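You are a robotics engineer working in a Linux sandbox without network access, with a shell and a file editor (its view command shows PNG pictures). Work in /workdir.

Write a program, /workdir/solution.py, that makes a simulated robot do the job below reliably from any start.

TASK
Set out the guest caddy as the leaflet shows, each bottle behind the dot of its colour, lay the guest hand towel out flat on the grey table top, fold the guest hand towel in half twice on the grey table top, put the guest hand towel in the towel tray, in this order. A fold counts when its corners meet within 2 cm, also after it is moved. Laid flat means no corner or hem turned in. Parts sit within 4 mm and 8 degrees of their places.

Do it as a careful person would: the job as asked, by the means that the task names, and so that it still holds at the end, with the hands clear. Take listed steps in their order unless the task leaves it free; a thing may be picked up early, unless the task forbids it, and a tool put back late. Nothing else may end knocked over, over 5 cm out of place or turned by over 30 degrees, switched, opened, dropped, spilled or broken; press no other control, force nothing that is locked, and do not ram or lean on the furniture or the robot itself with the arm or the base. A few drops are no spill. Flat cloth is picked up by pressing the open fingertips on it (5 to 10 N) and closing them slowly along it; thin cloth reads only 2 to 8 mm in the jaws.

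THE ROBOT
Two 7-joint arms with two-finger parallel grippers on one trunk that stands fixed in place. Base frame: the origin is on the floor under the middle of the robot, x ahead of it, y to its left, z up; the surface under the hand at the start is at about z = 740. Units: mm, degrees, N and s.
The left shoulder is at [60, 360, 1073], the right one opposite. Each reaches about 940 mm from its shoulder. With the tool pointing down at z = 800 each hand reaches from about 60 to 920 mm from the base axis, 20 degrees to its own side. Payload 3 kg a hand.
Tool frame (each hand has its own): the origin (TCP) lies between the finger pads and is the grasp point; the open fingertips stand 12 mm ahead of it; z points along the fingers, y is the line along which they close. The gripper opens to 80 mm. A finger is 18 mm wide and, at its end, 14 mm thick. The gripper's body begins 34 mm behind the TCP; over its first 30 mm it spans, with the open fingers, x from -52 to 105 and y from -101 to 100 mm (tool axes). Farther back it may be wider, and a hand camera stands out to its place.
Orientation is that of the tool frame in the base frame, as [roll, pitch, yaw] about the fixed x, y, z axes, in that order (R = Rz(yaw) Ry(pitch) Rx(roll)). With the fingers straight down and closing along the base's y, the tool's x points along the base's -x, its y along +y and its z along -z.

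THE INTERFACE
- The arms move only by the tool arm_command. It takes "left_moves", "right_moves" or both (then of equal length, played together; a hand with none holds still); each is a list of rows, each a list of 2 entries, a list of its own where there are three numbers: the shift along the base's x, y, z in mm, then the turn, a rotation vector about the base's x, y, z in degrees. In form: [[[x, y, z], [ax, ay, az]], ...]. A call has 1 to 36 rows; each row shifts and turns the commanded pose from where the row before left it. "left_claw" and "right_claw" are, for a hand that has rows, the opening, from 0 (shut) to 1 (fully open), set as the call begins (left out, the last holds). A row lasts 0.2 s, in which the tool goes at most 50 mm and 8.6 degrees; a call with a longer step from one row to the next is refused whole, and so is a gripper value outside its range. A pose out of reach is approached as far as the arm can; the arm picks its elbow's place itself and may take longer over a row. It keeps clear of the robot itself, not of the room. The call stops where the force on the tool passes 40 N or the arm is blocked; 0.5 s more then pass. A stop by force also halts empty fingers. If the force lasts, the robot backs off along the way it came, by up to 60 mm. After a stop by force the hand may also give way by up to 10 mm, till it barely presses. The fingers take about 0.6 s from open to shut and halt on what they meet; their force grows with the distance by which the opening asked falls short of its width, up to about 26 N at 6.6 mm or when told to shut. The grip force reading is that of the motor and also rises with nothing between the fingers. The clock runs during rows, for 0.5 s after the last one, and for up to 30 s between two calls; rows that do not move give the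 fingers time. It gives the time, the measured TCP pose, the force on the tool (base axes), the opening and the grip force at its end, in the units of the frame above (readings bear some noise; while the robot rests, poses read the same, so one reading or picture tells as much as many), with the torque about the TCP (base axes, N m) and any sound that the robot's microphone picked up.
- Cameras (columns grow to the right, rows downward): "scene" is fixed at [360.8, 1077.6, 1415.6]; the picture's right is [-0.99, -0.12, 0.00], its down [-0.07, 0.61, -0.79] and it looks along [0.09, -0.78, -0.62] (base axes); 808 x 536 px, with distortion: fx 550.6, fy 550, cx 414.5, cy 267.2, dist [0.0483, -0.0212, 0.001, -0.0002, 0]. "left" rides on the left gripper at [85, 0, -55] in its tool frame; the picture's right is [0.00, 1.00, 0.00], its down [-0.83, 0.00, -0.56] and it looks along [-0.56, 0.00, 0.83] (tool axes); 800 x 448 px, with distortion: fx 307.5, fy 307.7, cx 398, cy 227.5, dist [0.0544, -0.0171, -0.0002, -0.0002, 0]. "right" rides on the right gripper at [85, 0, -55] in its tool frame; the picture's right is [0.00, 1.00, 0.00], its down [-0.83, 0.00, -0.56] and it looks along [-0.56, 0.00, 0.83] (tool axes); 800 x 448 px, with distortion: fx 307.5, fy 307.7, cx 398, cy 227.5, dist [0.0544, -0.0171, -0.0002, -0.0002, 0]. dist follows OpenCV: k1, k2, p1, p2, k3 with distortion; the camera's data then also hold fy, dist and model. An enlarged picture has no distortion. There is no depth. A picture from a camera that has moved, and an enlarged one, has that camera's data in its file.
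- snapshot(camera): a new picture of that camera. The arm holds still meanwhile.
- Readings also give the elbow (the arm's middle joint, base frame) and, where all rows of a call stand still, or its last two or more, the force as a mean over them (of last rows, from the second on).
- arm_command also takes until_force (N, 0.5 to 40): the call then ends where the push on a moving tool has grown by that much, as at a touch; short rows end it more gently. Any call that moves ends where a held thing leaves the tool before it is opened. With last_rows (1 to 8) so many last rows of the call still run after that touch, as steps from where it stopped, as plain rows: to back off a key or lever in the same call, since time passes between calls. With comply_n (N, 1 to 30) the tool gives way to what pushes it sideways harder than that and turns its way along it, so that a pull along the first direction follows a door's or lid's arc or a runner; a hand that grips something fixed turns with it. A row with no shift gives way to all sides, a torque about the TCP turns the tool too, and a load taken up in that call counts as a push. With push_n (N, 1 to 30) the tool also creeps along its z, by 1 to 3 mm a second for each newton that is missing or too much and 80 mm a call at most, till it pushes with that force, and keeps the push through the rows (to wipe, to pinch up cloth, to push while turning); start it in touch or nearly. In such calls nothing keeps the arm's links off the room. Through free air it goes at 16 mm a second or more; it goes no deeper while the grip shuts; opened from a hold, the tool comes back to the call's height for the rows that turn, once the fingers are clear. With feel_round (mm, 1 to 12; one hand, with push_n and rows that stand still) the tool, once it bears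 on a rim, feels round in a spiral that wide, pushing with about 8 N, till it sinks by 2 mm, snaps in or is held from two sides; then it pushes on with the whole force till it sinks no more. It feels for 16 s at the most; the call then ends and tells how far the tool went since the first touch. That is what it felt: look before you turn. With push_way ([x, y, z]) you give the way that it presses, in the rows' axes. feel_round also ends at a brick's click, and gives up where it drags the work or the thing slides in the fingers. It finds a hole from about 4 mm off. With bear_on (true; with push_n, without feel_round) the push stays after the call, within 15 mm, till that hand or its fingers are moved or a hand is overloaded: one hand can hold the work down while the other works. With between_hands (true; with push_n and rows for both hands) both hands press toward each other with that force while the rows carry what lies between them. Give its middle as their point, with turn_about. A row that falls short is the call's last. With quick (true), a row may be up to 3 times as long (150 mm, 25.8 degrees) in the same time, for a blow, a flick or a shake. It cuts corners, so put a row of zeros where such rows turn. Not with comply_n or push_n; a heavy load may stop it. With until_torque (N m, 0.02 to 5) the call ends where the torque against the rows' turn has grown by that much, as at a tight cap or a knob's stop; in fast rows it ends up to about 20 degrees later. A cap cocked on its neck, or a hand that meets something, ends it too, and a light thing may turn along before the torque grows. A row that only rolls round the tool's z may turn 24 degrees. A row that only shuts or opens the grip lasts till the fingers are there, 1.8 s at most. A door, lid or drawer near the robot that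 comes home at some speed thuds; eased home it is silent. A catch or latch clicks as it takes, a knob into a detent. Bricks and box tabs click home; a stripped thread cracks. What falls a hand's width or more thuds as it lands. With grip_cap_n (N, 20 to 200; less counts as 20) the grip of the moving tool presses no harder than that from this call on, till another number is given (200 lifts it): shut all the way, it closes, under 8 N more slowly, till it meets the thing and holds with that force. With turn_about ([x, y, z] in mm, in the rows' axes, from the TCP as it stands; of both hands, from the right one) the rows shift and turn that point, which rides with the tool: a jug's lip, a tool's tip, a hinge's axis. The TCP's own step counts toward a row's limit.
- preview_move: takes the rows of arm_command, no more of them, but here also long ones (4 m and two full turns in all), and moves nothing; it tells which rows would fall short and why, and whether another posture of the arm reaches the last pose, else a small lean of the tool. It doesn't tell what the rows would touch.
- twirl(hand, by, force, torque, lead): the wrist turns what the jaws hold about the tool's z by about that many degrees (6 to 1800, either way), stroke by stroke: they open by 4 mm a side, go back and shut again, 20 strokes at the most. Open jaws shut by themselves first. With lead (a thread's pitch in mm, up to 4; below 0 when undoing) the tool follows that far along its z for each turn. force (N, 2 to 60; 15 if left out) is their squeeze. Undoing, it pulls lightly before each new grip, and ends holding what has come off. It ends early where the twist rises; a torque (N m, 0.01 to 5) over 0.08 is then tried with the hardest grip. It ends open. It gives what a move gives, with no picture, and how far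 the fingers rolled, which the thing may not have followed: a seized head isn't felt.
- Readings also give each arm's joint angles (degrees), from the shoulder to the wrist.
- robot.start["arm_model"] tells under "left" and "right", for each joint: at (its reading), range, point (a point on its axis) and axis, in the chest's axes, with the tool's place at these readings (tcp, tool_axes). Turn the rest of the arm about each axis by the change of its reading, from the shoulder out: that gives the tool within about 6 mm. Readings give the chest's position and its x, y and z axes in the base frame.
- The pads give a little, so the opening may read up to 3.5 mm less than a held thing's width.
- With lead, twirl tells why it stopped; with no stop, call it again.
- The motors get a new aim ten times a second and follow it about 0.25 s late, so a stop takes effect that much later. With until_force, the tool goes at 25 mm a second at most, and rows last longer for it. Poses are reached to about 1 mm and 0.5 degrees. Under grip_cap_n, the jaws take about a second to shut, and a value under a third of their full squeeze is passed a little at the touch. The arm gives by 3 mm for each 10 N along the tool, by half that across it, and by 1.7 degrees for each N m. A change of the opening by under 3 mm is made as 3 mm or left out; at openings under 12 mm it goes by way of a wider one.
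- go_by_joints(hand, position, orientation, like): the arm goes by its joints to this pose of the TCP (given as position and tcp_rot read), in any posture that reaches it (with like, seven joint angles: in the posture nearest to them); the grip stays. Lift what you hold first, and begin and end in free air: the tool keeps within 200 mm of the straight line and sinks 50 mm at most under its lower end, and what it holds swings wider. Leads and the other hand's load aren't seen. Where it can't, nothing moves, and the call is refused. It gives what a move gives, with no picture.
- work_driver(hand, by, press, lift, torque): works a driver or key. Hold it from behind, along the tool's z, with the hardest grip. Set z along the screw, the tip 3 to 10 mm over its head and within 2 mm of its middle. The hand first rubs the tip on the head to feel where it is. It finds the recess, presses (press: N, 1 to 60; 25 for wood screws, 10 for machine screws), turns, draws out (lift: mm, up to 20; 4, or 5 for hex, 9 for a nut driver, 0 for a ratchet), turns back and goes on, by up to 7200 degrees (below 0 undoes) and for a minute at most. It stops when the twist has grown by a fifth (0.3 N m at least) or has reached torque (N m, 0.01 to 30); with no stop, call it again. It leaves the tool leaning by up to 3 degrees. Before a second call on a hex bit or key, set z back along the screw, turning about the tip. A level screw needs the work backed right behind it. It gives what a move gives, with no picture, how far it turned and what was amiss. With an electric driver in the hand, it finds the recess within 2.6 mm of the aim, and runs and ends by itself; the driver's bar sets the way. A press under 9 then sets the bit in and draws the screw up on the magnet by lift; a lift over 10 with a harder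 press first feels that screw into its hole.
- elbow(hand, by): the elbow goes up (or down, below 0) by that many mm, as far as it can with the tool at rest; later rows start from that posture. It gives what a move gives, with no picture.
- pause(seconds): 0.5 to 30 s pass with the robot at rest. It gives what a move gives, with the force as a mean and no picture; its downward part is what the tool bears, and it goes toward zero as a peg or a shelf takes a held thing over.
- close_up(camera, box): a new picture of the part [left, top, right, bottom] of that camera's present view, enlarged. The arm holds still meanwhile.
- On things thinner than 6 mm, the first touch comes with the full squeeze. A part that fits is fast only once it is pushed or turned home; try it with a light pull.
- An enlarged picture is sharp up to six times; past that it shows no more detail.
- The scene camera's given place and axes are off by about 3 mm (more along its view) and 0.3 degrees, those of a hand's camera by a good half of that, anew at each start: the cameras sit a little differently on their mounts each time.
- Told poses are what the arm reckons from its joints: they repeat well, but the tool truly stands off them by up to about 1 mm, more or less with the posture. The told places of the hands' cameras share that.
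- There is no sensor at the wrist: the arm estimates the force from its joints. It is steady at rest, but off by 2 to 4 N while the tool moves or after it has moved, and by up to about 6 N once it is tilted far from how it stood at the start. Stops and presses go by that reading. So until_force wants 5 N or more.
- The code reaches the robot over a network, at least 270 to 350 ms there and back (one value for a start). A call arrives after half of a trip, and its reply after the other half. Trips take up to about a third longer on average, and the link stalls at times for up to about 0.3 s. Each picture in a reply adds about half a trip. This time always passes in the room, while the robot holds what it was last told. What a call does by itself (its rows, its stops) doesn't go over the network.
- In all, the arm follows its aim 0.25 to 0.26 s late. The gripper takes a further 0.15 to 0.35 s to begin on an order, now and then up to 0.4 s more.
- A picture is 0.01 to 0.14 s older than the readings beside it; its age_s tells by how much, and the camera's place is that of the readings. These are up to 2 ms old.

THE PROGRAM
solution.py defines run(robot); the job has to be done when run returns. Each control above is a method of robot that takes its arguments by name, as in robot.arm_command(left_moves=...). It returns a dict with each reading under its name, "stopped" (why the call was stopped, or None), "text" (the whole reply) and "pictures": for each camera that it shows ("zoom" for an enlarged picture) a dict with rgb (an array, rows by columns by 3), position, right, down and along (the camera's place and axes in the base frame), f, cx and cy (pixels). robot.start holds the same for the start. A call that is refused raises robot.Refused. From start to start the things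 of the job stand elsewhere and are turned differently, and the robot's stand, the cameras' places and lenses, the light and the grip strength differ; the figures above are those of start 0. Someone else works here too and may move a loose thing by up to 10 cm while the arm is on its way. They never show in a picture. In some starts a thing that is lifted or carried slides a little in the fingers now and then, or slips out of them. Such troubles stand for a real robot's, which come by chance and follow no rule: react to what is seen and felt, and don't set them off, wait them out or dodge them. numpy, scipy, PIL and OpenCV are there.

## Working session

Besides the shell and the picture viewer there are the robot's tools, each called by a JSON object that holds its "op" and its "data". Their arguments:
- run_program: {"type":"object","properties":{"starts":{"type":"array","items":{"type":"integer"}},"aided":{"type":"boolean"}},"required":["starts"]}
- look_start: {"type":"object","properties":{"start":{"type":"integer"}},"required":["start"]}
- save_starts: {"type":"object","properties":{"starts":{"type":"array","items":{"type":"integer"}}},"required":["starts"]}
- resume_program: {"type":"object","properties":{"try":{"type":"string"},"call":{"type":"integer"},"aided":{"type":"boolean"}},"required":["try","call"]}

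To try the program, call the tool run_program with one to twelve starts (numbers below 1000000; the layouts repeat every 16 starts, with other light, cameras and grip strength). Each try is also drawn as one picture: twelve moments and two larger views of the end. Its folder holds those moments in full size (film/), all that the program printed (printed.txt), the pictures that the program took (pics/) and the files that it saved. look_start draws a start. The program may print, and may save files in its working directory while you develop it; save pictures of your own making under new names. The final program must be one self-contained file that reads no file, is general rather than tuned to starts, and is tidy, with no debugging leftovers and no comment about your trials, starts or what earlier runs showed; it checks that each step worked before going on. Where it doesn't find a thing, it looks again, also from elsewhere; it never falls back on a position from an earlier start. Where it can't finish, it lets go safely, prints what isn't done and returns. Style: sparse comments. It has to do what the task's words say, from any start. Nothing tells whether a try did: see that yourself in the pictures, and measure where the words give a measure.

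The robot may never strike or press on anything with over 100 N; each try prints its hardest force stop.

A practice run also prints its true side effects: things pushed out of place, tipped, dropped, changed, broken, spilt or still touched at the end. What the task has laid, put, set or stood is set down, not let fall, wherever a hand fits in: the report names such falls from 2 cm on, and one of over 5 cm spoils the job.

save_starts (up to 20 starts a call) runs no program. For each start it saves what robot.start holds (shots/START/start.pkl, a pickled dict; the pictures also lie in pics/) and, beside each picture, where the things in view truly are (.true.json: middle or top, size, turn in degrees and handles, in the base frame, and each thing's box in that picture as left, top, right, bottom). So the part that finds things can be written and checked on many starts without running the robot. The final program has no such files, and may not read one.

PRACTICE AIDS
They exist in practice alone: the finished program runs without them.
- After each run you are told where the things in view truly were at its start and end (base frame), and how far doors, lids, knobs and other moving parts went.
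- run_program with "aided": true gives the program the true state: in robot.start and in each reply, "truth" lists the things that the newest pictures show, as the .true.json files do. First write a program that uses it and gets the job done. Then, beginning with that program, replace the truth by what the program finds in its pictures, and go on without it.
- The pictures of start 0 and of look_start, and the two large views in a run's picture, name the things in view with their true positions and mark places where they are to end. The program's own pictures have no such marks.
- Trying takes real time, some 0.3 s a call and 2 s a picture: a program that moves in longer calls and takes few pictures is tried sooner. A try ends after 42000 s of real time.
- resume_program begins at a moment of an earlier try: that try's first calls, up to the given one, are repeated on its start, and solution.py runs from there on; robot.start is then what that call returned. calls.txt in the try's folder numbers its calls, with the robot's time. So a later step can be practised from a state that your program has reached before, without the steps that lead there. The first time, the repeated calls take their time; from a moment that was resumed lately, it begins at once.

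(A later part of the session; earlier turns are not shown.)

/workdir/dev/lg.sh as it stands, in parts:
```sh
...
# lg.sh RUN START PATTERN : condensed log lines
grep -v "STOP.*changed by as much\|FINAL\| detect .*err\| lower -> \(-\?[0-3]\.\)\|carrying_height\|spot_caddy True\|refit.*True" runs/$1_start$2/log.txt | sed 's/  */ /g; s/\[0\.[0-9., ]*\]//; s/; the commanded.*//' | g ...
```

{"op": "run_program", "data": {"starts": [32,33,34,35,38,39,41,42,43,44,46,37], "aided": true}}

```text
start 32: the program ran to its end; ended at 902 s after 359 calls; force stops 0; side effects: none; picture: runs/028_start32/film.png
truly, at the start (base frame, mm): guest shampoo bottle middle [392.0, -57.0, 786.0], turned -105.0 degrees; guest conditioner bottle middle [401.0, -124.0, 786.0], turned -81.0 degrees; guest lotion bottle middle [530.0, 3.0, 786.0], turned 49.0 degrees; guest beaker middle [419.0, -332.0, 783.0], turned 76.0 degrees; guest soap dish middle [416.0, -207.0, 748.0], turned -90.0 degrees; guest soap middle [389.0, 14.0, 751.0], turned -128.0 degrees; guest toothbrush middle [327.0, -206.0, 761.0], turned -6.0 degrees; guest hand towel middle [465.0, 258.0, 761.0], its own corners [[486.0, 194.0, 743.0], [562.0, 259.0, 743.0], [553.0, 345.0, 743.0], [307.0, 329.0, 744.0]], 29% lying open; grey table top top [638.0, 200.0, 740.0], turned -90.0 degrees; towel tray top [496.0, 592.0, 746.0], turned -86.0 degrees; guest caddy middle [592.0, -160.0, 757.0], turned -90.0 degrees; caddy leaflet middle [829.0, -127.0, 873.0], turned -99.0 degrees; towel tray middle [496.0, 592.0, 757.0], turned -86.0 degrees; toothbrush rest middle [330.0, -182.0, 749.0], turned -96.0 degrees
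truly, at the end (base frame, mm): guest shampoo bottle middle [392.0, -57.0, 786.0], turned -105.0 degrees; guest conditioner bottle middle [401.0, -124.0, 786.0], turned -81.0 degrees; guest lotion bottle middle [530.0, 3.0, 786.0], turned 49.0 degrees; guest beaker middle [419.0, -332.0, 783.0], turned 76.0 degrees; guest soap dish middle [416.0, -207.0, 748.0], turned -90.0 degrees; guest soap middle [389.0, 14.0, 751.0], turned -128.0 degrees; guest toothbrush middle [327.0, -206.0, 761.0], turned -6.0 degrees; guest hand towel middle [527.0, 214.0, 746.0], its own corners [[745.0, 237.0, 743.0], [647.0, 6.0, 743.0], [354.0, 145.0, 751.0], [488.0, 404.0, 754.0]], 78% lying open; grey table top top [638.0, 200.0, 740.0], turned -90.0 degrees; towel tray top [496.0, 592.0, 746.0], turned -86.0 degrees

start 33: the program ran to its end; ended at 824 s after 361 calls; force stops 0; side effects: none; picture: runs/028_start33/film.png
truly, at the start (base frame, mm): guest shampoo bottle middle [536.0, -304.0, 786.0], turned -77.0 degrees; guest conditioner bottle middle [527.0, -399.0, 786.0], turned -119.0 degrees; guest lotion bottle middle [709.0, -120.0, 786.0], turned 60.0 degrees; guest beaker middle [669.0, -528.0, 783.0], turned -93.0 degrees; guest soap dish middle [504.0, -160.0, 748.0], turned -106.0 degrees; guest soap middle [586.0, -470.0, 751.0], turned -98.0 degrees; guest toothbrush middle [471.0, -354.0, 761.0], turned 4.0 degrees; guest hand towel middle [665.0, 56.0, 762.0], its own corners [[708.0, -6.0, 743.0], [769.0, 61.0, 743.0], [714.0, 187.0, 743.0], [489.0, 79.0, 751.0]], 32% lying open; grey table top top [738.0, 0.0, 740.0], turned -90.0 degrees; towel tray top [702.0, 367.0, 746.0], turned -100.0 degrees; toothbrush rest middle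 [470.0, -330.0, 749.0], turned -86.0 degrees; guest caddy middle [692.0, -360.0, 757.0], turned -90.0 degrees; towel tray middle [702.0, 367.0, 757.0], turned -100.0 degrees; caddy leaflet middle [922.0, -384.0, 873.0], turned -86.0 degrees
truly, at the end (base frame, mm): guest shampoo bottle middle [536.0, -304.0, 786.0], turned -77.0 degrees; guest conditioner bottle middle [527.0, -399.0, 786.0], turned -119.0 degrees; guest lotion bottle middle [709.0, -120.0, 786.0], turned 60.0 degrees; guest beaker middle [669.0, -528.0, 783.0], turned -93.0 degrees; guest soap dish middle [504.0, -160.0, 748.0], turned -106.0 degrees; guest soap middle [586.0, -470.0, 751.0], turned -98.0 degrees; guest toothbrush middle [471.0, -354.0, 761.0], turned 4.0 degrees; guest hand towel middle [717.0, 368.0, 758.0], its own corners [[829.0, 405.0, 749.0], [826.0, 392.0, 770.0], [839.0, 409.0, 760.0], [836.0, 408.0, 755.0]], 27% lying open; towel tray top [702.0, 367.0, 746.0], turned -100.0 degrees; towel tray middle [702.0, 367.0, 757.0], turned -100.0 degrees

start 34: the program ran to its end; ended at 923 s after 386 calls; force stops 0; side effects: none; picture: runs/028_start34/film.png
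truly, at the start (base frame, mm): guest shampoo bottle middle [456.0, -272.0, 786.0], turned -75.0 degrees; guest conditioner bottle middle [504.0, -356.0, 786.0], turned -73.0 degrees; guest lotion bottle middle [627.0, -190.0, 786.0], turned 150.0 degrees; guest beaker middle [405.0, -535.0, 783.0], turned -145.0 degrees; guest soap dish middle [499.0, -126.0, 748.0], turned 168.0 degrees; guest soap middle [523.0, -475.0, 751.0], turned 98.0 degrees; guest toothbrush middle [399.0, -397.0, 761.0], turned 2.0 degrees; guest hand towel middle [534.0, -11.0, 763.0], its own corners [[572.0, -74.0, 743.0], [634.0, 3.0, 743.0], [595.0, 107.0, 743.0], [361.0, 25.0, 748.0]], 31% lying open; grey table top top [688.0, 0.0, 740.0], turned -90.0 degrees; towel tray top [577.0, 376.0, 746.0], turned -85.0 degrees; guest caddy middle [642.0, -360.0, 757.0], turned -90.0 degrees; toothbrush rest middle [400.0, -373.0, 749.0], turned -88.0 degrees; caddy leaflet middle [857.0, -412.0, 873.0], turned -87.0 degrees; towel tray middle [577.0, 376.0, 757.0], turned -85.0 degrees
truly, at the end (base frame, mm): guest shampoo bottle middle [456.0, -272.0, 786.0], turned -75.0 degrees; guest conditioner bottle middle [504.0, -356.0, 786.0], turned -73.0 degrees; guest lotion bottle middle [627.0, -190.0, 786.0], turned 150.0 degrees; guest beaker middle [405.0, -535.0, 783.0], turned -145.0 degrees; guest soap dish middle [499.0, -126.0, 748.0], turned 168.0 degrees; guest soap middle [523.0, -475.0, 751.0], turned 98.0 degrees; guest toothbrush middle [399.0, -397.0, 761.0], turned 2.0 degrees; guest hand towel middle [470.0, 175.0, 754.0], its own corners [[571.0, 226.0, 769.0], [570.0, 233.0, 743.0], [568.0, 242.0, 751.0], [532.0, 255.0, 755.0]], 26% lying open; grey table top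 top [688.0, 0.0, 740.0], turned -90.0 degrees; towel tray top [577.0, 376.0, 746.0], turned -85.0 degrees; towel tray middle [577.0, 376.0, 757.0], turned -85.0 degrees

start 35: the program ran to its end; ended at 883 s after 353 calls; force stops 0; side effects: none; picture: runs/028_start35/film.png
truly, at the start (base frame, mm): guest shampoo bottle middle [403.0, -168.0, 786.0], turned -92.0 degrees; guest conditioner bottle middle [491.0, -310.0, 786.0], turned -75.0 degrees; guest lotion bottle middle [489.0, -104.0, 786.0], turned 80.0 degrees; guest beaker middle [482.0, -374.0, 783.0], turned 179.0 degrees; guest soap dish middle [374.0, -439.0, 748.0], turned 0.0 degrees; guest soap middle [457.0, -239.0, 751.0], turned -39.0 degrees; guest toothbrush middle [331.0, -274.0, 761.0], turned -35.0 degrees; guest hand towel middle [467.0, 102.0, 761.0], its own corners [[466.0, 32.0, 743.0], [560.0, 66.0, 743.0], [583.0, 159.0, 743.0], [339.0, 221.0, 748.0]], 30% lying open; grey table top top [638.0, 100.0, 740.0], turned -90.0 degrees; towel tray top [488.0, 505.0, 746.0], turned -81.0 degrees; guest caddy middle [592.0, -260.0, 757.0], turned -90.0 degrees; towel tray middle [488.0, 505.0, 757.0], turned -81.0 degrees; toothbrush rest middle [345.0, -255.0, 749.0], turned -125.0 degrees; caddy leaflet middle [802.0, -173.0, 873.0], turned -92.0 degrees
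truly, at the end (base frame, mm): guest shampoo bottle middle [403.0, -168.0, 786.0], turned -92.0 degrees; guest conditioner bottle middle [491.0, -310.0, 786.0], turned -75.0 degrees; guest lotion bottle middle [489.0, -104.0, 786.0], turned 80.0 degrees; guest beaker middle [482.0, -374.0, 783.0], turned 179.0 degrees; guest soap dish middle [374.0, -439.0, 748.0], turned 0.0 degrees; guest soap middle [457.0, -239.0, 751.0], turned -39.0 degrees; guest toothbrush middle [331.0, -274.0, 761.0], turned -35.0 degrees; guest hand towel middle [528.0, 167.0, 745.0], its own corners [[745.0, 254.0, 745.0], [660.0, -28.0, 745.0], [513.0, 97.0, 756.0], [433.0, 361.0, 747.0]], 77% lying open; grey table top top [638.0, 100.0, 740.0], turned -90.0 degrees; towel tray top [488.0, 505.0, 746.0], turned -81.0 degrees

start 38: the program ran to its end; ended at 766 s after 292 calls; force stops 0; side effects: none; picture: runs/028_start38/film.png
truly, at the start (base frame, mm): guest shampoo bottle middle [527.0, -348.0, 786.0], turned -116.0 degrees; guest conditioner bottle middle [572.0, -422.0, 786.0], turned -62.0 degrees; guest lotion bottle middle [544.0, -259.0, 786.0], turned -116.0 degrees; guest beaker middle [485.0, -512.0, 783.0], turned -132.0 degrees; guest soap dish middle [505.0, -194.0, 748.0], turned -174.0 degrees; guest soap middle [613.0, -581.0, 751.0], turned -149.0 degrees; guest toothbrush middle [459.0, -369.0, 761.0], turned 8.0 degrees; guest hand towel middle [559.0, 25.0, 762.0], its own corners [[569.0, -44.0, 743.0], [658.0, 7.0, 743.0], [660.0, 98.0, 743.0], [413.0, 118.0, 752.0]], 30% lying open; grey table top top [738.0, 0.0, 740.0], turned -90.0 degrees; towel tray top [644.0, 351.0, 746.0], turned -68.0 degrees; toothbrush rest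 middle [457.0, -345.0, 749.0], turned -82.0 degrees; towel tray middle [644.0, 351.0, 757.0], turned -68.0 degrees; guest caddy middle [692.0, -360.0, 757.0], turned -90.0 degrees
truly, at the end (base frame, mm): guest shampoo bottle middle [527.0, -348.0, 786.0], turned -116.0 degrees; guest conditioner bottle middle [572.0, -422.0, 786.0], turned -62.0 degrees; guest lotion bottle middle [544.0, -259.0, 786.0], turned -116.0 degrees; guest beaker middle [485.0, -512.0, 783.0], turned -132.0 degrees; guest soap dish middle [505.0, -194.0, 748.0], turned -174.0 degrees; guest soap middle [613.0, -581.0, 751.0], turned -149.0 degrees; guest toothbrush middle [459.0, -369.0, 761.0], turned 8.0 degrees; guest hand towel middle [630.0, 28.0, 744.0], its own corners [[423.0, -105.0, 751.0], [435.0, 116.0, 743.0], [832.0, 174.0, 748.0], [833.0, -122.0, 743.0]], 94% lying open; grey table top top [738.0, 0.0, 740.0], turned -90.0 degrees; towel tray top [644.0, 352.0, 746.0], turned -68.0 degrees

start 39: the program ran to its end; ended at 999 s after 405 calls; force stops 0; side effects: none; picture: runs/028_start39/film.png
truly, at the start (base frame, mm): guest shampoo bottle middle [517.0, -238.0, 786.0], turned -74.0 degrees; guest conditioner bottle middle [457.0, -206.0, 786.0], turned -107.0 degrees; guest lotion bottle middle [632.0, -84.0, 786.0], turned -81.0 degrees; guest beaker middle [518.0, -423.0, 783.0], turned -135.0 degrees; guest soap dish middle [443.0, -84.0, 748.0], turned -19.0 degrees; guest soap middle [459.0, -317.0, 751.0], turned -97.0 degrees; guest toothbrush middle [390.0, -254.0, 761.0], turned 3.0 degrees; guest hand towel middle [560.0, 168.0, 761.0], its own corners [[583.0, 101.0, 743.0], [658.0, 165.0, 743.0], [643.0, 267.0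, 743.0], [400.0, 240.0, 750.0]], 31% lying open; grey table top top [688.0, 100.0, 740.0], turned -90.0 degrees; towel tray top [634.0, 421.0, 746.0], turned -79.0 degrees; guest caddy middle [642.0, -260.0, 757.0], turned -90.0 degrees; caddy leaflet middle [878.0, -207.0, 873.0], turned -90.0 degrees; towel tray middle [634.0, 421.0, 757.0], turned -79.0 degrees; toothbrush rest middle [390.0, -230.0, 749.0], turned -87.0 degrees
truly, at the end (base frame, mm): guest shampoo bottle middle [517.0, -238.0, 786.0], turned -74.0 degrees; guest conditioner bottle middle [457.0, -206.0, 786.0], turned -107.0 degrees; guest lotion bottle middle [632.0, -84.0, 786.0], turned -81.0 degrees; guest beaker middle [518.0, -423.0, 783.0], turned -135.0 degrees; guest soap dish middle [443.0, -84.0, 748.0], turned -19.0 degrees; guest soap middle [459.0, -317.0, 751.0], turned -97.0 degrees; guest toothbrush middle [390.0, -254.0, 761.0], turned 3.0 degrees; guest hand towel middle [456.0, 199.0, 755.0], its own corners [[558.0, 264.0, 749.0], [421.0, 227.0, 753.0], [560.0, 264.0, 755.0], [560.0, 264.0, 743.0]], 26% lying open; grey table top top [688.0, 100.0, 740.0], turned -90.0 degrees; towel tray middle [637.0, 424.0, 757.0], turned -79.0 degrees

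start 41: the program ran to its end; ended at 1192 s after 478 calls; force stops 0; side effects: none; picture: runs/028_start41/film.png
truly, at the start (base frame, mm): guest shampoo bottle middle [537.0, -326.0, 786.0], turned -88.0 degrees; guest conditioner bottle middle [518.0, -406.0, 786.0], turned -104.0 degrees; guest lotion bottle middle [649.0, -196.0, 786.0], turned -76.0 degrees; guest beaker middle [404.0, -519.0, 783.0], turned -141.0 degrees; guest soap dish middle [461.0, -320.0, 748.0], turned -79.0 degrees; guest soap middle [451.0, -432.0, 751.0], turned -84.0 degrees; guest toothbrush middle [380.0, -380.0, 761.0], turned -10.0 degrees; guest hand towel middle [541.0, -4.0, 762.0], its own corners [[577.0, -67.0, 743.0], [646.0, 13.0, 743.0], [619.0, 90.0, 743.0], [368.0, 39.0, 750.0]], 31% lying open; grey table top top [688.0, 0.0, 740.0], turned -90.0 degrees; towel tray top [629.0, 373.0, 746.0], turned -69.0 degrees; toothbrush rest middle [386.0, -357.0, 749.0], turned -100.0 degrees; guest caddy middle [642.0, -360.0, 757.0], turned -90.0 degrees; towel tray middle [629.0, 373.0, 757.0], turned -69.0 degrees
truly, at the end (base frame, mm): guest shampoo bottle middle [537.0, -326.0, 786.0], turned -88.0 degrees; guest conditioner bottle middle [518.0, -406.0, 786.0], turned -104.0 degrees; guest lotion bottle middle [649.0, -196.0, 786.0], turned -76.0 degrees; guest beaker middle [404.0, -519.0, 783.0], turned -141.0 degrees; guest soap dish middle [461.0, -320.0, 748.0], turned -79.0 degrees; guest soap middle [451.0, -432.0, 751.0], turned -84.0 degrees; guest toothbrush middle [380.0, -380.0, 761.0], turned -10.0 degrees; guest hand towel middle [479.0, 101.0, 753.0], its own corners [[574.0, 153.0, 765.0], [591.0, 159.0, 745.0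], [576.0, 170.0, 748.0], [574.0, 180.0, 759.0]], 26% lying open; grey table top top [688.0, 0.0, 740.0], turned -90.0 degrees; towel tray top [629.0, 373.0, 746.0], turned -69.0 degrees; towel tray middle [629.0, 373.0, 757.0], turned -69.0 degrees

start 42: the program ran to its end; ended at 807 s after 344 calls; force stops 0; side effects: none; picture: runs/028_start42/film.png
truly, at the start (base frame, mm): guest shampoo bottle middle [524.0, -312.0, 786.0], turned -56.0 degrees; guest conditioner bottle middle [574.0, -410.0, 786.0], turned -112.0 degrees; guest lotion bottle middle [462.0, -221.0, 786.0], turned 67.0 degrees; guest beaker middle [473.0, -513.0, 783.0], turned -128.0 degrees; guest soap dish middle [558.0, -151.0, 748.0], turned 177.0 degrees; guest soap middle [648.0, -562.0, 751.0], turned -40.0 degrees; guest toothbrush middle [443.0, -365.0, 761.0], turned -14.0 degrees; guest hand towel middle [576.0, -14.0, 762.0], its own corners [[592.0, -81.0, 743.0], [677.0, -26.0, 743.0], [666.0, 76.0, 743.0], [423.0, 66.0, 747.0]], 29% lying open; grey table top top [738.0, 0.0, 740.0], turned -90.0 degrees; towel tray top [710.0, 374.0, 746.0], turned -68.0 degrees; toothbrush rest middle [450.0, -343.0, 749.0], turned -104.0 degrees; towel tray middle [710.0, 374.0, 757.0], turned -68.0 degrees; guest caddy middle [692.0, -360.0, 757.0], turned -90.0 degrees
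truly, at the end (base frame, mm): guest shampoo bottle middle [524.0, -312.0, 786.0], turned -56.0 degrees; guest conditioner bottle middle [574.0, -410.0, 786.0], turned -112.0 degrees; guest lotion bottle middle [462.0, -221.0, 786.0], turned 67.0 degrees; guest beaker middle [473.0, -513.0, 783.0], turned -128.0 degrees; guest soap dish middle [558.0, -151.0, 748.0], turned 177.0 degrees; guest soap middle [648.0, -562.0, 751.0], turned -40.0 degrees; guest toothbrush middle [443.0, -365.0, 761.0], turned -14.0 degrees; guest hand towel middle [545.0, 129.0, 752.0], its own corners [[660.0, 177.0, 752.0], [640.0, 204.0, 750.0], [639.0, 183.0, 763.0], [660.0, 168.0, 745.0]], 27% lying open; grey table top top [738.0, 0.0, 740.0], turned -90.0 degrees; towel tray top [710.0, 374.0, 746.0], turned -68.0 degrees; towel tray middle [710.0, 374.0, 757.0], turned -68.0 degrees

start 43: the program ran to its end; ended at 898 s after 365 calls; force stops 0; side effects: none; picture: runs/028_start43/film.png
truly, at the start (base frame, mm): guest shampoo bottle middle [463.0, -386.0, 786.0], turned -68.0 degrees; guest conditioner bottle middle [537.0, -498.0, 786.0], turned 90.0 degrees; guest lotion bottle middle [633.0, -244.0, 786.0], turned -102.0 degrees; guest beaker middle [435.0, -598.0, 783.0], turned -54.0 degrees; guest soap dish middle [478.0, -240.0, 748.0], turned -113.0 degrees; guest soap middle [613.0, -631.0, 751.0], turned 162.0 degrees; guest toothbrush middle [398.0, -417.0, 761.0], turned -5.0 degrees; guest hand towel middle [600.0, -21.0, 762.0], its own corners [[631.0, -82.0, 743.0], [697.0, -12.0, 743.0], [682.0, 71.0, 743.0], [441.0, 39.0, 752.0]], 29% lying open; grey table top top [688.0, -50.0, 740.0], turned -90.0 degrees; towel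 tray top [575.0, 299.0, 746.0], turned -113.0 degrees; toothbrush rest middle [401.0, -393.0, 749.0], turned -95.0 degrees; towel tray middle [575.0, 299.0, 757.0], turned -113.0 degrees; guest caddy middle [642.0, -410.0, 757.0], turned -90.0 degrees
truly, at the end (base frame, mm): guest shampoo bottle middle [463.0, -386.0, 786.0], turned -68.0 degrees; guest conditioner bottle middle [537.0, -498.0, 786.0], turned 90.0 degrees; guest lotion bottle middle [633.0, -244.0, 786.0], turned -102.0 degrees; guest beaker middle [435.0, -598.0, 783.0], turned -54.0 degrees; guest soap dish middle [478.0, -240.0, 748.0], turned -113.0 degrees; guest soap middle [613.0, -631.0, 751.0], turned 162.0 degrees; guest toothbrush middle [398.0, -417.0, 761.0], turned -5.0 degrees; guest hand towel middle [594.0, 304.0, 757.0], its own corners [[722.0, 310.0, 753.0], [720.0, 311.0, 760.0], [702.0, 288.0, 765.0], [713.0, 313.0, 749.0]], 27% lying open; grey table top top [688.0, -50.0, 740.0], turned -90.0 degrees; towel tray top [575.0, 299.0, 746.0], turned -113.0 degrees; towel tray middle [575.0, 299.0, 757.0], turned -113.0 degrees; toothbrush rest middle [401.0, -393.0, 749.0], turned -95.0 degrees

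start 44: the program ran to its end; ended at 1113 s after 460 calls; force stops 0; side effects: none; picture: runs/028_start44/film.png
truly, at the start (base frame, mm): guest shampoo bottle middle [420.0, -263.0, 786.0], turned 42.0 degrees; guest conditioner bottle middle [478.0, -254.0, 786.0], turned -104.0 degrees; guest lotion bottle middle [578.0, -95.0, 786.0], turned -59.0 degrees; guest beaker middle [452.0, -367.0, 783.0], turned 167.0 degrees; guest soap dish middle [427.0, -493.0, 748.0], turned 138.0 degrees; guest soap middle [363.0, -28.0, 751.0], turned 154.0 degrees; guest toothbrush middle [329.0, -253.0, 761.0], turned -23.0 degrees; guest hand towel middle [524.0, 149.0, 762.0], its own corners [[556.0, 87.0, 743.0], [619.0, 161.0, 743.0], [591.0, 258.0, 743.0], [350.0, 191.0, 750.0]], 31% lying open; grey table top top [638.0, 100.0, 740.0], turned -90.0 degrees; towel tray top [583.0, 475.0, 746.0], turned -76.0 degrees; guest caddy middle [592.0, -260.0, 757.0], turned -90.0 degrees; toothbrush rest middle [339.0, -232.0, 749.0], turned -113.0 degrees; caddy leaflet middle [795.0, -218.0, 873.0], turned -83.0 degrees; towel tray middle [583.0, 475.0, 757.0], turned -76.0 degrees
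truly, at the end (base frame, mm): guest shampoo bottle middle [420.0, -263.0, 786.0], turned 42.0 degrees; guest conditioner bottle middle [478.0, -254.0, 786.0], turned -104.0 degrees; guest lotion bottle middle [578.0, -95.0, 786.0], turned -59.0 degrees; guest beaker middle [452.0, -367.0, 783.0], turned 167.0 degrees; guest soap dish middle [427.0, -493.0, 748.0], turned 138.0 degrees; guest soap middle [363.0, -28.0, 751.0], turned 154.0 degrees; guest toothbrush middle [329.0, -253.0, 761.0], turned -23.0 degrees; guest hand towel middle [587.0, 485.0, 757.0], its own corners [[660.0, 556.0, 774.0], [682.0, 553.0, 749.0], [695.0, 562.0, 752.0], [681.0, 574.0, 762.0]], 28% lying open; grey table top top [638.0, 100.0, 740.0], turned -90.0 degrees; towel tray top [583.0, 475.0, 746.0], turned -76.0 degrees; towel tray middle [583.0, 475.0, 757.0], turned -76.0 degrees

start 46: the program ran to its end; ended at 926 s after 373 calls; force stops 0; side effects: none; picture: runs/028_start46/film.png
truly, at the start (base frame, mm): guest shampoo bottle middle [348.0, -99.0, 786.0], turned -17.0 degrees; guest conditioner bottle middle [383.0, -300.0, 786.0], turned -146.0 degrees; guest lotion bottle middle [438.0, -33.0, 786.0], turned 175.0 degrees; guest beaker middle [306.0, -399.0, 783.0], turned -75.0 degrees; guest soap dish middle [352.0, -14.0, 748.0], turned -147.0 degrees; guest soap middle [342.0, -167.0, 751.0], turned 94.0 degrees; guest toothbrush middle [287.0, -214.0, 761.0], turned 0.0 degrees; guest hand towel middle [445.0, 213.0, 761.0], its own corners [[448.0, 146.0, 743.0], [541.0, 188.0, 743.0], [555.0, 268.0, 743.0], [309.0, 320.0, 748.0]], 30% lying open; grey table top top [588.0, 150.0, 740.0], turned -90.0 degrees; towel tray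 top [449.0, 557.0, 746.0], turned -61.0 degrees; caddy leaflet middle [765.0, -162.0, 873.0], turned -89.0 degrees; guest caddy middle [542.0, -210.0, 757.0], turned -90.0 degrees; towel tray middle [449.0, 557.0, 757.0], turned -61.0 degrees; toothbrush rest middle [288.0, -190.0, 749.0], turned -90.0 degrees
truly, at the end (base frame, mm): guest shampoo bottle middle [348.0, -99.0, 786.0], turned -17.0 degrees; guest conditioner bottle middle [383.0, -300.0, 786.0], turned -146.0 degrees; guest lotion bottle middle [438.0, -33.0, 786.0], turned 175.0 degrees; guest beaker middle [306.0, -399.0, 783.0], turned -75.0 degrees; guest soap dish middle [352.0, -14.0, 748.0], turned -147.0 degrees; guest soap middle [342.0, -167.0, 751.0], turned 94.0 degrees; guest toothbrush middle [287.0, -214.0, 761.0], turned 0.0 degrees; guest hand towel middle [488.0, 292.0, 753.0], its own corners [[586.0, 343.0, 756.0], [584.0, 357.0, 743.0], [582.0, 360.0, 748.0], [549.0, 386.0, 750.0]], 27% lying open; grey table top top [588.0, 150.0, 740.0], turned -90.0 degrees; towel tray top [449.0, 557.0, 746.0], turned -61.0 degrees; towel tray middle [449.0, 557.0, 757.0], turned -61.0 degrees

start 37: the program ran to its end; ended at 774 s after 290 calls; force stops 0; side effects: none; picture: runs/028_start37/film.png
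truly, at the start (base frame, mm): guest shampoo bottle middle [492.0, -516.0, 786.0], turned -79.0 degrees; guest conditioner bottle middle [552.0, -568.0, 786.0], turned -55.0 degrees; guest lotion bottle middle [561.0, -480.0, 786.0], turned -120.0 degrees; guest beaker middle [618.0, -748.0, 783.0], turned 58.0 degrees; guest soap dish middle [461.0, -425.0, 748.0], turned -48.0 degrees; guest soap middle [629.0, -357.0, 751.0], turned -159.0 degrees; guest toothbrush middle [439.0, -574.0, 761.0], turned 0.0 degrees; guest hand towel middle [586.0, -165.0, 762.0], its own corners [[618.0, -229.0, 743.0], [684.0, -155.0, 743.0], [655.0, -57.0, 743.0], [412.0, -122.0, 750.0]], 31% lying open; grey table top top [738.0, -200.0, 740.0], turned -90.0 degrees; towel tray top [592.0, 119.0, 746.0], turned -115.0 degrees; towel tray middle [592.0, 119.0, 757.0], turned -115.0 degrees; toothbrush rest middle [440.0, -550.0, 749.0], turned -90.0 degrees
truly, at the end (base frame, mm): guest shampoo bottle middle [492.0, -516.0, 786.0], turned -79.0 degrees; guest conditioner bottle middle [552.0, -568.0, 786.0], turned -55.0 degrees; guest lotion bottle middle [561.0, -480.0, 786.0], turned -120.0 degrees; guest beaker middle [618.0, -748.0, 783.0], turned 58.0 degrees; guest soap dish middle [461.0, -425.0, 748.0], turned -48.0 degrees; guest soap middle [629.0, -357.0, 751.0], turned -159.0 degrees; guest toothbrush middle [439.0, -574.0, 761.0], turned 0.0 degrees; guest hand towel middle [628.0, -180.0, 745.0], its own corners [[832.0, -289.0, 768.0], [779.0, -91.0, 743.0], [419.0, -43.0, 743.0], [426.0, -289.0, 769.0]], 86% lying open; grey table top top [738.0, -200.0, 740.0], turned -90.0 degrees; toothbrush rest middle [440.0, -550.0, 749.0], turned -90.0 degrees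; guest caddy middle [692.0, -560.0, 757.0], turned -90.0 degrees; caddy leaflet middle [879.0, -625.0, 873.0], turned -90.0 degrees
```

```bash
cd /workdir; for s in 32 33 34 35 37 38 39 41 42 43 44 46; do echo "== $s"; grep -h "ERR\|TRIAL\|CRASH" runs/028_start$s/log.txt | sed 's/\.0\b//g; s/  */ /g; s/, /,/g; s/\],\[/|/g; s/\[\[/[/g; s/\]\]/]/g; s/^[0-9. ]*//; s/ mid.*//; s/ True//' | cut -c1-110; done
```

```text
== 32
ERR1 34 24 16 [0,6,5] [1,12,13] [210,299,207,299] 1 far -1
ERR2 54 18 20 ([0,0,3|2,7,8|2,17,15|-3,-2,28],19) [206,159,205,145] ([-1,-6],0)
TRIAL 37 73 28 ([0,0,3|5,2,8|0,6,16|-3,-12,22],18)
TRIAL 37 62 28 ([0,0,3|3,6,8|0,8,14|0,-15,23],23)
TRIAL 18 73 28 ([0,0,3|13,1,3|9,2,13|10,-24,23],26)
== 33
ERR1 34 14 14 [2,6,14] [1,14,15] [210,300,210,299] 1 far -3
ERR2 60 36 26 ([0,0,3|4,6,8|0,24,20|-11,6,30],24) [209,161,202,150] ([0,-5],0)
TRIAL 18 73 40 ([0,0,4|3,11,11|6,32,18|-1,24,38],32)
TRIAL 18 62 28 ([0,0,3|80,-4,3|68,22,3|73,9,17],80)
ERR1 34 14 17 [-2,11,10] [12,15,7] [211,305,207,303] 1 far 0
ERR2 48 10 24 ([0,0,3|-1,11,8|5,19,13|-13,6,31],21) [208,158,206,149] ([0,-5],0)
TRIAL 37 62 28 ([0,0,3|-1,12,8|3,17,13|-13,1,29],22)
TRIAL 55 73 28 ([0,0,3|6,6,8|12,11,13|0,-8,26],22)
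TRIAL 55 73 40 tray ([0,0,9|6,5,15|8,7,20|1,-13,30],21)
== 34
ERR1 34 8 6 [8,1,10] [-4,4,17] [209,295,210,299] 1 far -2
ERR2 48 36 28 ([0,0,3|9,0,8|7,19,17|5,-5,35],24) [209,161,208,146] ([-1,-4],0)
TRIAL 37 73 28 ([0,0,3|21,-8,3|22,8,6|21,-15,20],26)
TRIAL 18 62 40 ([0,0,3|34,-21,3|29,-8,14|31,-32,28],45)
TRIAL 55 62 40 tray ([0,0,10|128,36,9|129,43,15|125,19,21],136)
ERR1 34 14 33 [2,6,8] [-31,-19,3] [219,295,210,300] 1 far 4
ERR2 60 36 63 ([0,0,3|4,7,6|5,42,10|-42,-22,52],77) [205,158,216,135] ([-2,-4],0)
ERR1 43 8 58 [-57,9,16] [-41,12,18] [198,295,207,302] 1 far -30
ERR2 60 36 26 ([0,0,3|-2,9,11|-38,22,15|1,-7,29],49) [209,161,209,146] ([-1,-4],0)
== 35
ERR1 43 8 16 [-10,6,5] [7,16,10] [210,302,208,303] 1 far -1
ERR2 54 36 13 ([0,0,3|-10,7,7|7,7,9|3,-4,28],17) [209,155,212,145] ([-2,-2],0)
TRIAL 55 73 28 ([0,0,3|4,4,8|21,0,10|20,-15,18],25)
TRIAL 37 62 40 ([0,0,3|3,3,8|18,-2,9|18,-21,16],29)
TRIAL 18 73 40 tray ([0,0,9|-2,5,14|8,-2,15|9,-25,20],31)
== 37
== 38
ERR1 34 24 13 [3,8,7] [2,15,14] [209,305,209,300] 1 far -1
ERR2 60 10 20 ([0,0,3|2,7,9|3,17,14|2,-1,30],18) [209,160,207,147] ([-4,-5],0)
TRIAL 55 62 40 ([0,0,3|-8,9,8|-6,18,19|-5,-3,27],21)
TRIAL 55 62 28 ([0,0,3|-1,10,8|-4,20,14|-4,-3,26],23)
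TRIAL 18 62 28 ([0,0,3|-2,10,8|0,14,15|2,-13,24],27)
== 39
ERR1 34 8 18 [-20,4,6] [-3,11,6] [207,296,205,299] 1 far 1
ERR2 60 36 18 ([0,0,3|-16,5,9|2,11,29|1,-5,30],20) [211,156,207,149] ([1,-1],0)
TRIAL 18 62 28 ([0,0,3|-2,-2,9|-3,-2,38|0,-13,27],13)
TRIAL 55 62 40 ([0,0,3|-4,0,9|-8,4,37|-6,-13,29],18)
TRIAL 18 62 28 tray ([0,0,9|2,-2,15|-2,9,25|-15,-13,32],26)
ERR1 34 14 54 [-47,2,33] [-96,13,12] [201,299,206,300] 1 far -33
ERR2 54 18 3 ([0,0,3|-2,0,9|-137,-38,13|0,0,15],144) [206,141,206,141] ([1,-2],0)
== 41
ERR1 43 14 12 [2,7,9] [6,13,18] [206,302,209,300] 1 far -14
ERR2 48 18 21 ([0,0,3|3,8,8|11,20,12|1,2,29],23) [213,160,210,144] ([-2,-6],0)
TRIAL 55 62 28 ([0,0,3|-1,5,8|8,15,12|4,-3,28],18)
TRIAL 18 73 40 ([0,0,3|-6,13,14|-2,17,23|-1,-4,36],22)
TRIAL 37 62 40 tray ([0,0,9|4,9,13|2,14,20|3,-13,31],27)
ERR1 28 24 12 [-3,0,6] [1,14,8] [205,295,205,300] 1 far 10
ERR2 54 10 15 ([0,0,4|-3,1,10|8,4,23|8,-7,26],13) [213,154,213,152] ([-2,-6],0)
TRIAL 18 62 40 ([0,0,4|-12,7,8|-12,11,20|-10,-9,25],20)
TRIAL 37 73 28 ([0,0,4|-19,9,8|-19,17,18|-30,-4,26],30)
TRIAL 55 73 28 ([0,0,5|-15,10,8|-17,20,19|-17,-7,25],27)
== 42
ERR1 34 8 13 [1,6,18] [1,12,12] [208,302,211,299] 1 far -5
ERR2 48 18 21 ([0,0,3|6,7,9|-5,31,14|-7,13,28],31) [211,161,210,147] ([0,-1],0)
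TRIAL 55 62 28 ([0,0,3|13,2,7|1,17,27|5,6,27],19)
TRIAL 37 73 40 ([0,0,3|5,6,8|-2,25,18|-6,6,25],25)
TRIAL 55 62 28 ([0,0,3|3,2,8|-8,19,26|-3,1,24],21)
ERR1 34 14 25 [3,3,9] [14,17,12] [210,295,211,302] 1 far 11
ERR2 60 10 21 ([0,0,3|2,3,10|4,13,16|-8,-3,28],20) [208,155,206,147] ([0,-1],0)
TRIAL 37 62 40 ([0,0,3|4,7,8|-6,18,12|-10,-5,24],23)
TRIAL 18 62 40 ([0,0,3|5,12,4|-10,37,13|-16,22,36],38)
TRIAL 37 73 28 ([0,0,5|0,9,12|-20,35,10|-21,14,23],41)
== 43
ERR1 34 14 7 [4,4,10] [1,8,15] [211,300,210,300] 1 far -4
ERR2 48 36 19 ([0,0,3|5,3,9|4,12,19|0,-7,32],19) [207,157,208,144] ([0,0],1)
TRIAL 37 62 28 ([0,0,3|13,6,8|14,12,15|10,-6,27],19)
TRIAL 37 62 40 ([0,0,3|13,7,8|10,13,12|8,-9,25],22)
TRIAL 37 62 28 tray ([0,0,9|16,4,11|15,12,17|13,-14,28],26)
ERR1 34 14 18 [0,7,12] [14,15,14] [212,302,209,301] 1 far 0
ERR2 54 36 24 ([0,0,3|1,8,8|10,15,15|3,-15,20],30) [204,161,213,148] ([0,0],1)
TRIAL 37 73 40 ([0,0,3|3,4,8|8,5,14|6,-20,19],25)
TRIAL 37 62 40 ([0,0,3|1,6,9|-1,8,14|-4,-20,21],28)
TRIAL 37 73 40 tray ([0,0,9|9,2,13|7,2,20|4,-27,25],30)
== 44
ERR1 34 24 12 [-9,5,5] [3,11,6] [209,298,202,301] 1 far -4
ERR2 60 18 19 ([0,0,3|-3,5,9|8,10,19|2,-7,29],17) [207,156,209,143] ([0,-2],0)
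TRIAL 37 73 28 ([0,0,3|1,3,8|6,3,19|2,-14,22],17)
TRIAL 55 73 28 ([0,0,3|3,-1,8|4,1,18|-1,-20,22],22)
TRIAL 55 73 40 ([0,0,3|5,-3,8|2,2,17|0,-22,24],24)
ERR1 34 24 24 [1,8,9] [14,19,5] [211,306,210,303] 1 far 4
ERR2 60 18 22 ([0,0,3|1,8,8|7,18,19|-11,3,29],23) [206,160,208,144] ([0,-1],0)
TRIAL 37 62 28 ([0,0,3|3,9,8|4,17,16|-17,2,31],25)
TRIAL 37 73 40 ([0,0,3|4,12,8|-2,19,17|-24,3,28],29)
TRIAL 37 73 28 tray ([0,0,9|14,8,12|2,21,22|-21,5,34],36)
== 46
ERR1 28 8 4 [4,0,5] [-1,3,6] [209,295,210,300] 1 far 18
ERR2 60 18 23 ([0,0,3|5,0,8|6,18,21|4,-2,29],20) [210,162,206,151] ([0,-5],0)
TRIAL 37 73 40 ([0,0,5|-18,11,10|-14,24,25|-16,-1,30],28)
TRIAL 55 62 40 ([0,0,6|-10,8,21|-16,29,32|-19,1,36],34)
TRIAL 18 73 40 ([0,0,3|142,-34,3|123,-6,7|121,-27,23],145)
ERR1 28 24 17 [-1,2,10] [0,17,20] [201,300,201,301] 1 far 9
ERR2 48 18 21 ([0,0,3|-2,3,8|-33,30,10|1,-14,16],57) [205,163,202,144] ([0,-5],0)
```

```bash
cd /workdir; grep -h LAID runs/028_start*/log.txt | sed 's/, /,/g' | sort; for s in 32 33 34 35 37 38 39 41 42 43 44 46; do echo -n "$s: "; grep -h "look a\|ERR1\|shake_out\|drag\|put_down\|pinch -> False" runs/028_start$s/log.txt | sed 's/.*look a\([0-9.]*\) .*/\1/; s/.*ERR1.*/F|/; s/.*shake_out.*/S/; s/.*drag.*/D/; s/.*put_down.*/P/; s/.*pinch.*/m/' | tr '\n' ' '; echo; done
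```

```text
LAID 28 14 ([(2,[-15,-4,4]),(3,[15,-4,1])],293)
LAID 28 14 ([(3,[14,-15,0]),(2,[-15,-15,3])],278)
LAID 28 24 ([(0,[-5,-8,0]),(1,[4,-8,3])],288)
LAID 28 24 ([(1,[-5,-9,6]),(0,[5,-9,0])],288)
LAID 28 24 ([(2,[-1,-10,0]),(3,[1,-10,10])],286)
LAID 28 24 ([(2,[23,-46,5]),(3,[-28,-46,0])],254)
LAID 28 24 ([(3,[-2,-3,0]),(2,[2,-3,0])],293)
LAID 28 24 ([(3,[-2,-7,9]),(2,[2,-7,0])],291)
LAID 28 24 ([(3,[1,-11,0]),(2,[-1,-11,0])],286)
LAID 28 8 ([(3,[-6,-7,2]),(2,[6,-7,1])],290)
LAID 34 14 ([(0,[2,-75,8]),(1,[-16,-75,0])],221)
LAID 34 14 ([(2,[-3,-12,0]),(3,[3,-12,5])],284)
LAID 34 14 ([(2,[-5,-4,0]),(3,[5,-4,4])],293)
LAID 34 14 ([(2,[0,-4,0]),(3,[0,-4,3])],290)
LAID 34 14 ([(2,[10,-23,0]),(3,[-11,-23,1])],274)
LAID 34 14 ([(2,[2,-6,0]),(3,[-2,-6,0])],292)
LAID 34 14 ([(3,[8,-11,8]),(2,[-8,-11,0])],285)
LAID 34 24 ([(0,[-2,-4,0]),(1,[2,-4,0])],290)
LAID 34 24 ([(2,[-1,-9,6]),(3,[1,-9,4])],284)
LAID 34 24 ([(3,[7,-12,4]),(2,[-7,-12,0])],284)
LAID 34 8 ([(0,[-62,39,0]),(1,[53,39,4])],290)
LAID 43 14 ([(1,[-2,-10,-1]),(0,[2,-10,0])],286)
LAID 43 24 ([(3,[6,-6,6]),(2,[-6,-6,0])],290)
LAID 43 8 ([(2,[-8,-3,4]),(3,[8,-3,5])],292)
LAID 43 8 ([(2,[2,-5,0]),(3,[-2,-5,1])],291)
LAID 43 8 ([(3,[-3,0,0]),(2,[3,0,6])],294)
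32: 0.29 D 0.34 0.99 F| 0.26 S 0.21 m 0.21 P 0.18 m 0.19 m 0.19 P 0.27 S 0.35 0.35 P 0.31 m 0.31 0.59 0.89 D 0.77 
33: 0.32 0.98 F| 0.22 D 0.22 0.33 0.54 D 0.47 0.82 1.00 F| 
34: 0.32 0.98 F| 0.26 S 0.48 0.99 F| 0.27 S 0.29 0.85 0.80 0.99 F| 
35: 0.30 0.99 F| 0.26 S 0.36 0.56 0.87 D 0.61 m 0.58 0.84 D 0.59 0.59 0.85 D 0.57 P 0.57 0.76 
37: 0.31 D 0.32 0.99 0.99 0.94 0.98 0.96 0.99 0.98 1.00 1.00 1.00 
38: 0.30 1.00 F| 0.27 S 0.27 0.47 0.76 0.67 0.77 0.82 0.94 
39: 0.30 D 0.35 0.99 F| 0.27 S 0.40 0.42 D 0.39 P 0.18 S 0.33 D 0.34 m 0.35 0.35 0.81 0.98 0.99 F| 
41: 0.32 0.98 F| 0.27 S 0.38 P 0.23 0.60 D 0.52 0.85 0.91 D 0.68 0.68 0.84 1.00 F| 
42: 0.30 0.98 F| 0.28 S 0.34 0.43 0.87 1.00 F| 
43: 0.31 1.00 F| 0.28 S 0.24 0.50 0.62 0.99 F| 
44: 0.31 1.00 F| 0.27 S 0.21 P 0.33 0.55 0.75 0.67 0.81 D 0.55 0.55 0.86 1.00 F| 
46: 0.29 D 0.38 0.99 F| 0.22 0.43 D 0.46 0.45 0.84 0.82 1.00 0.98 F| 
```

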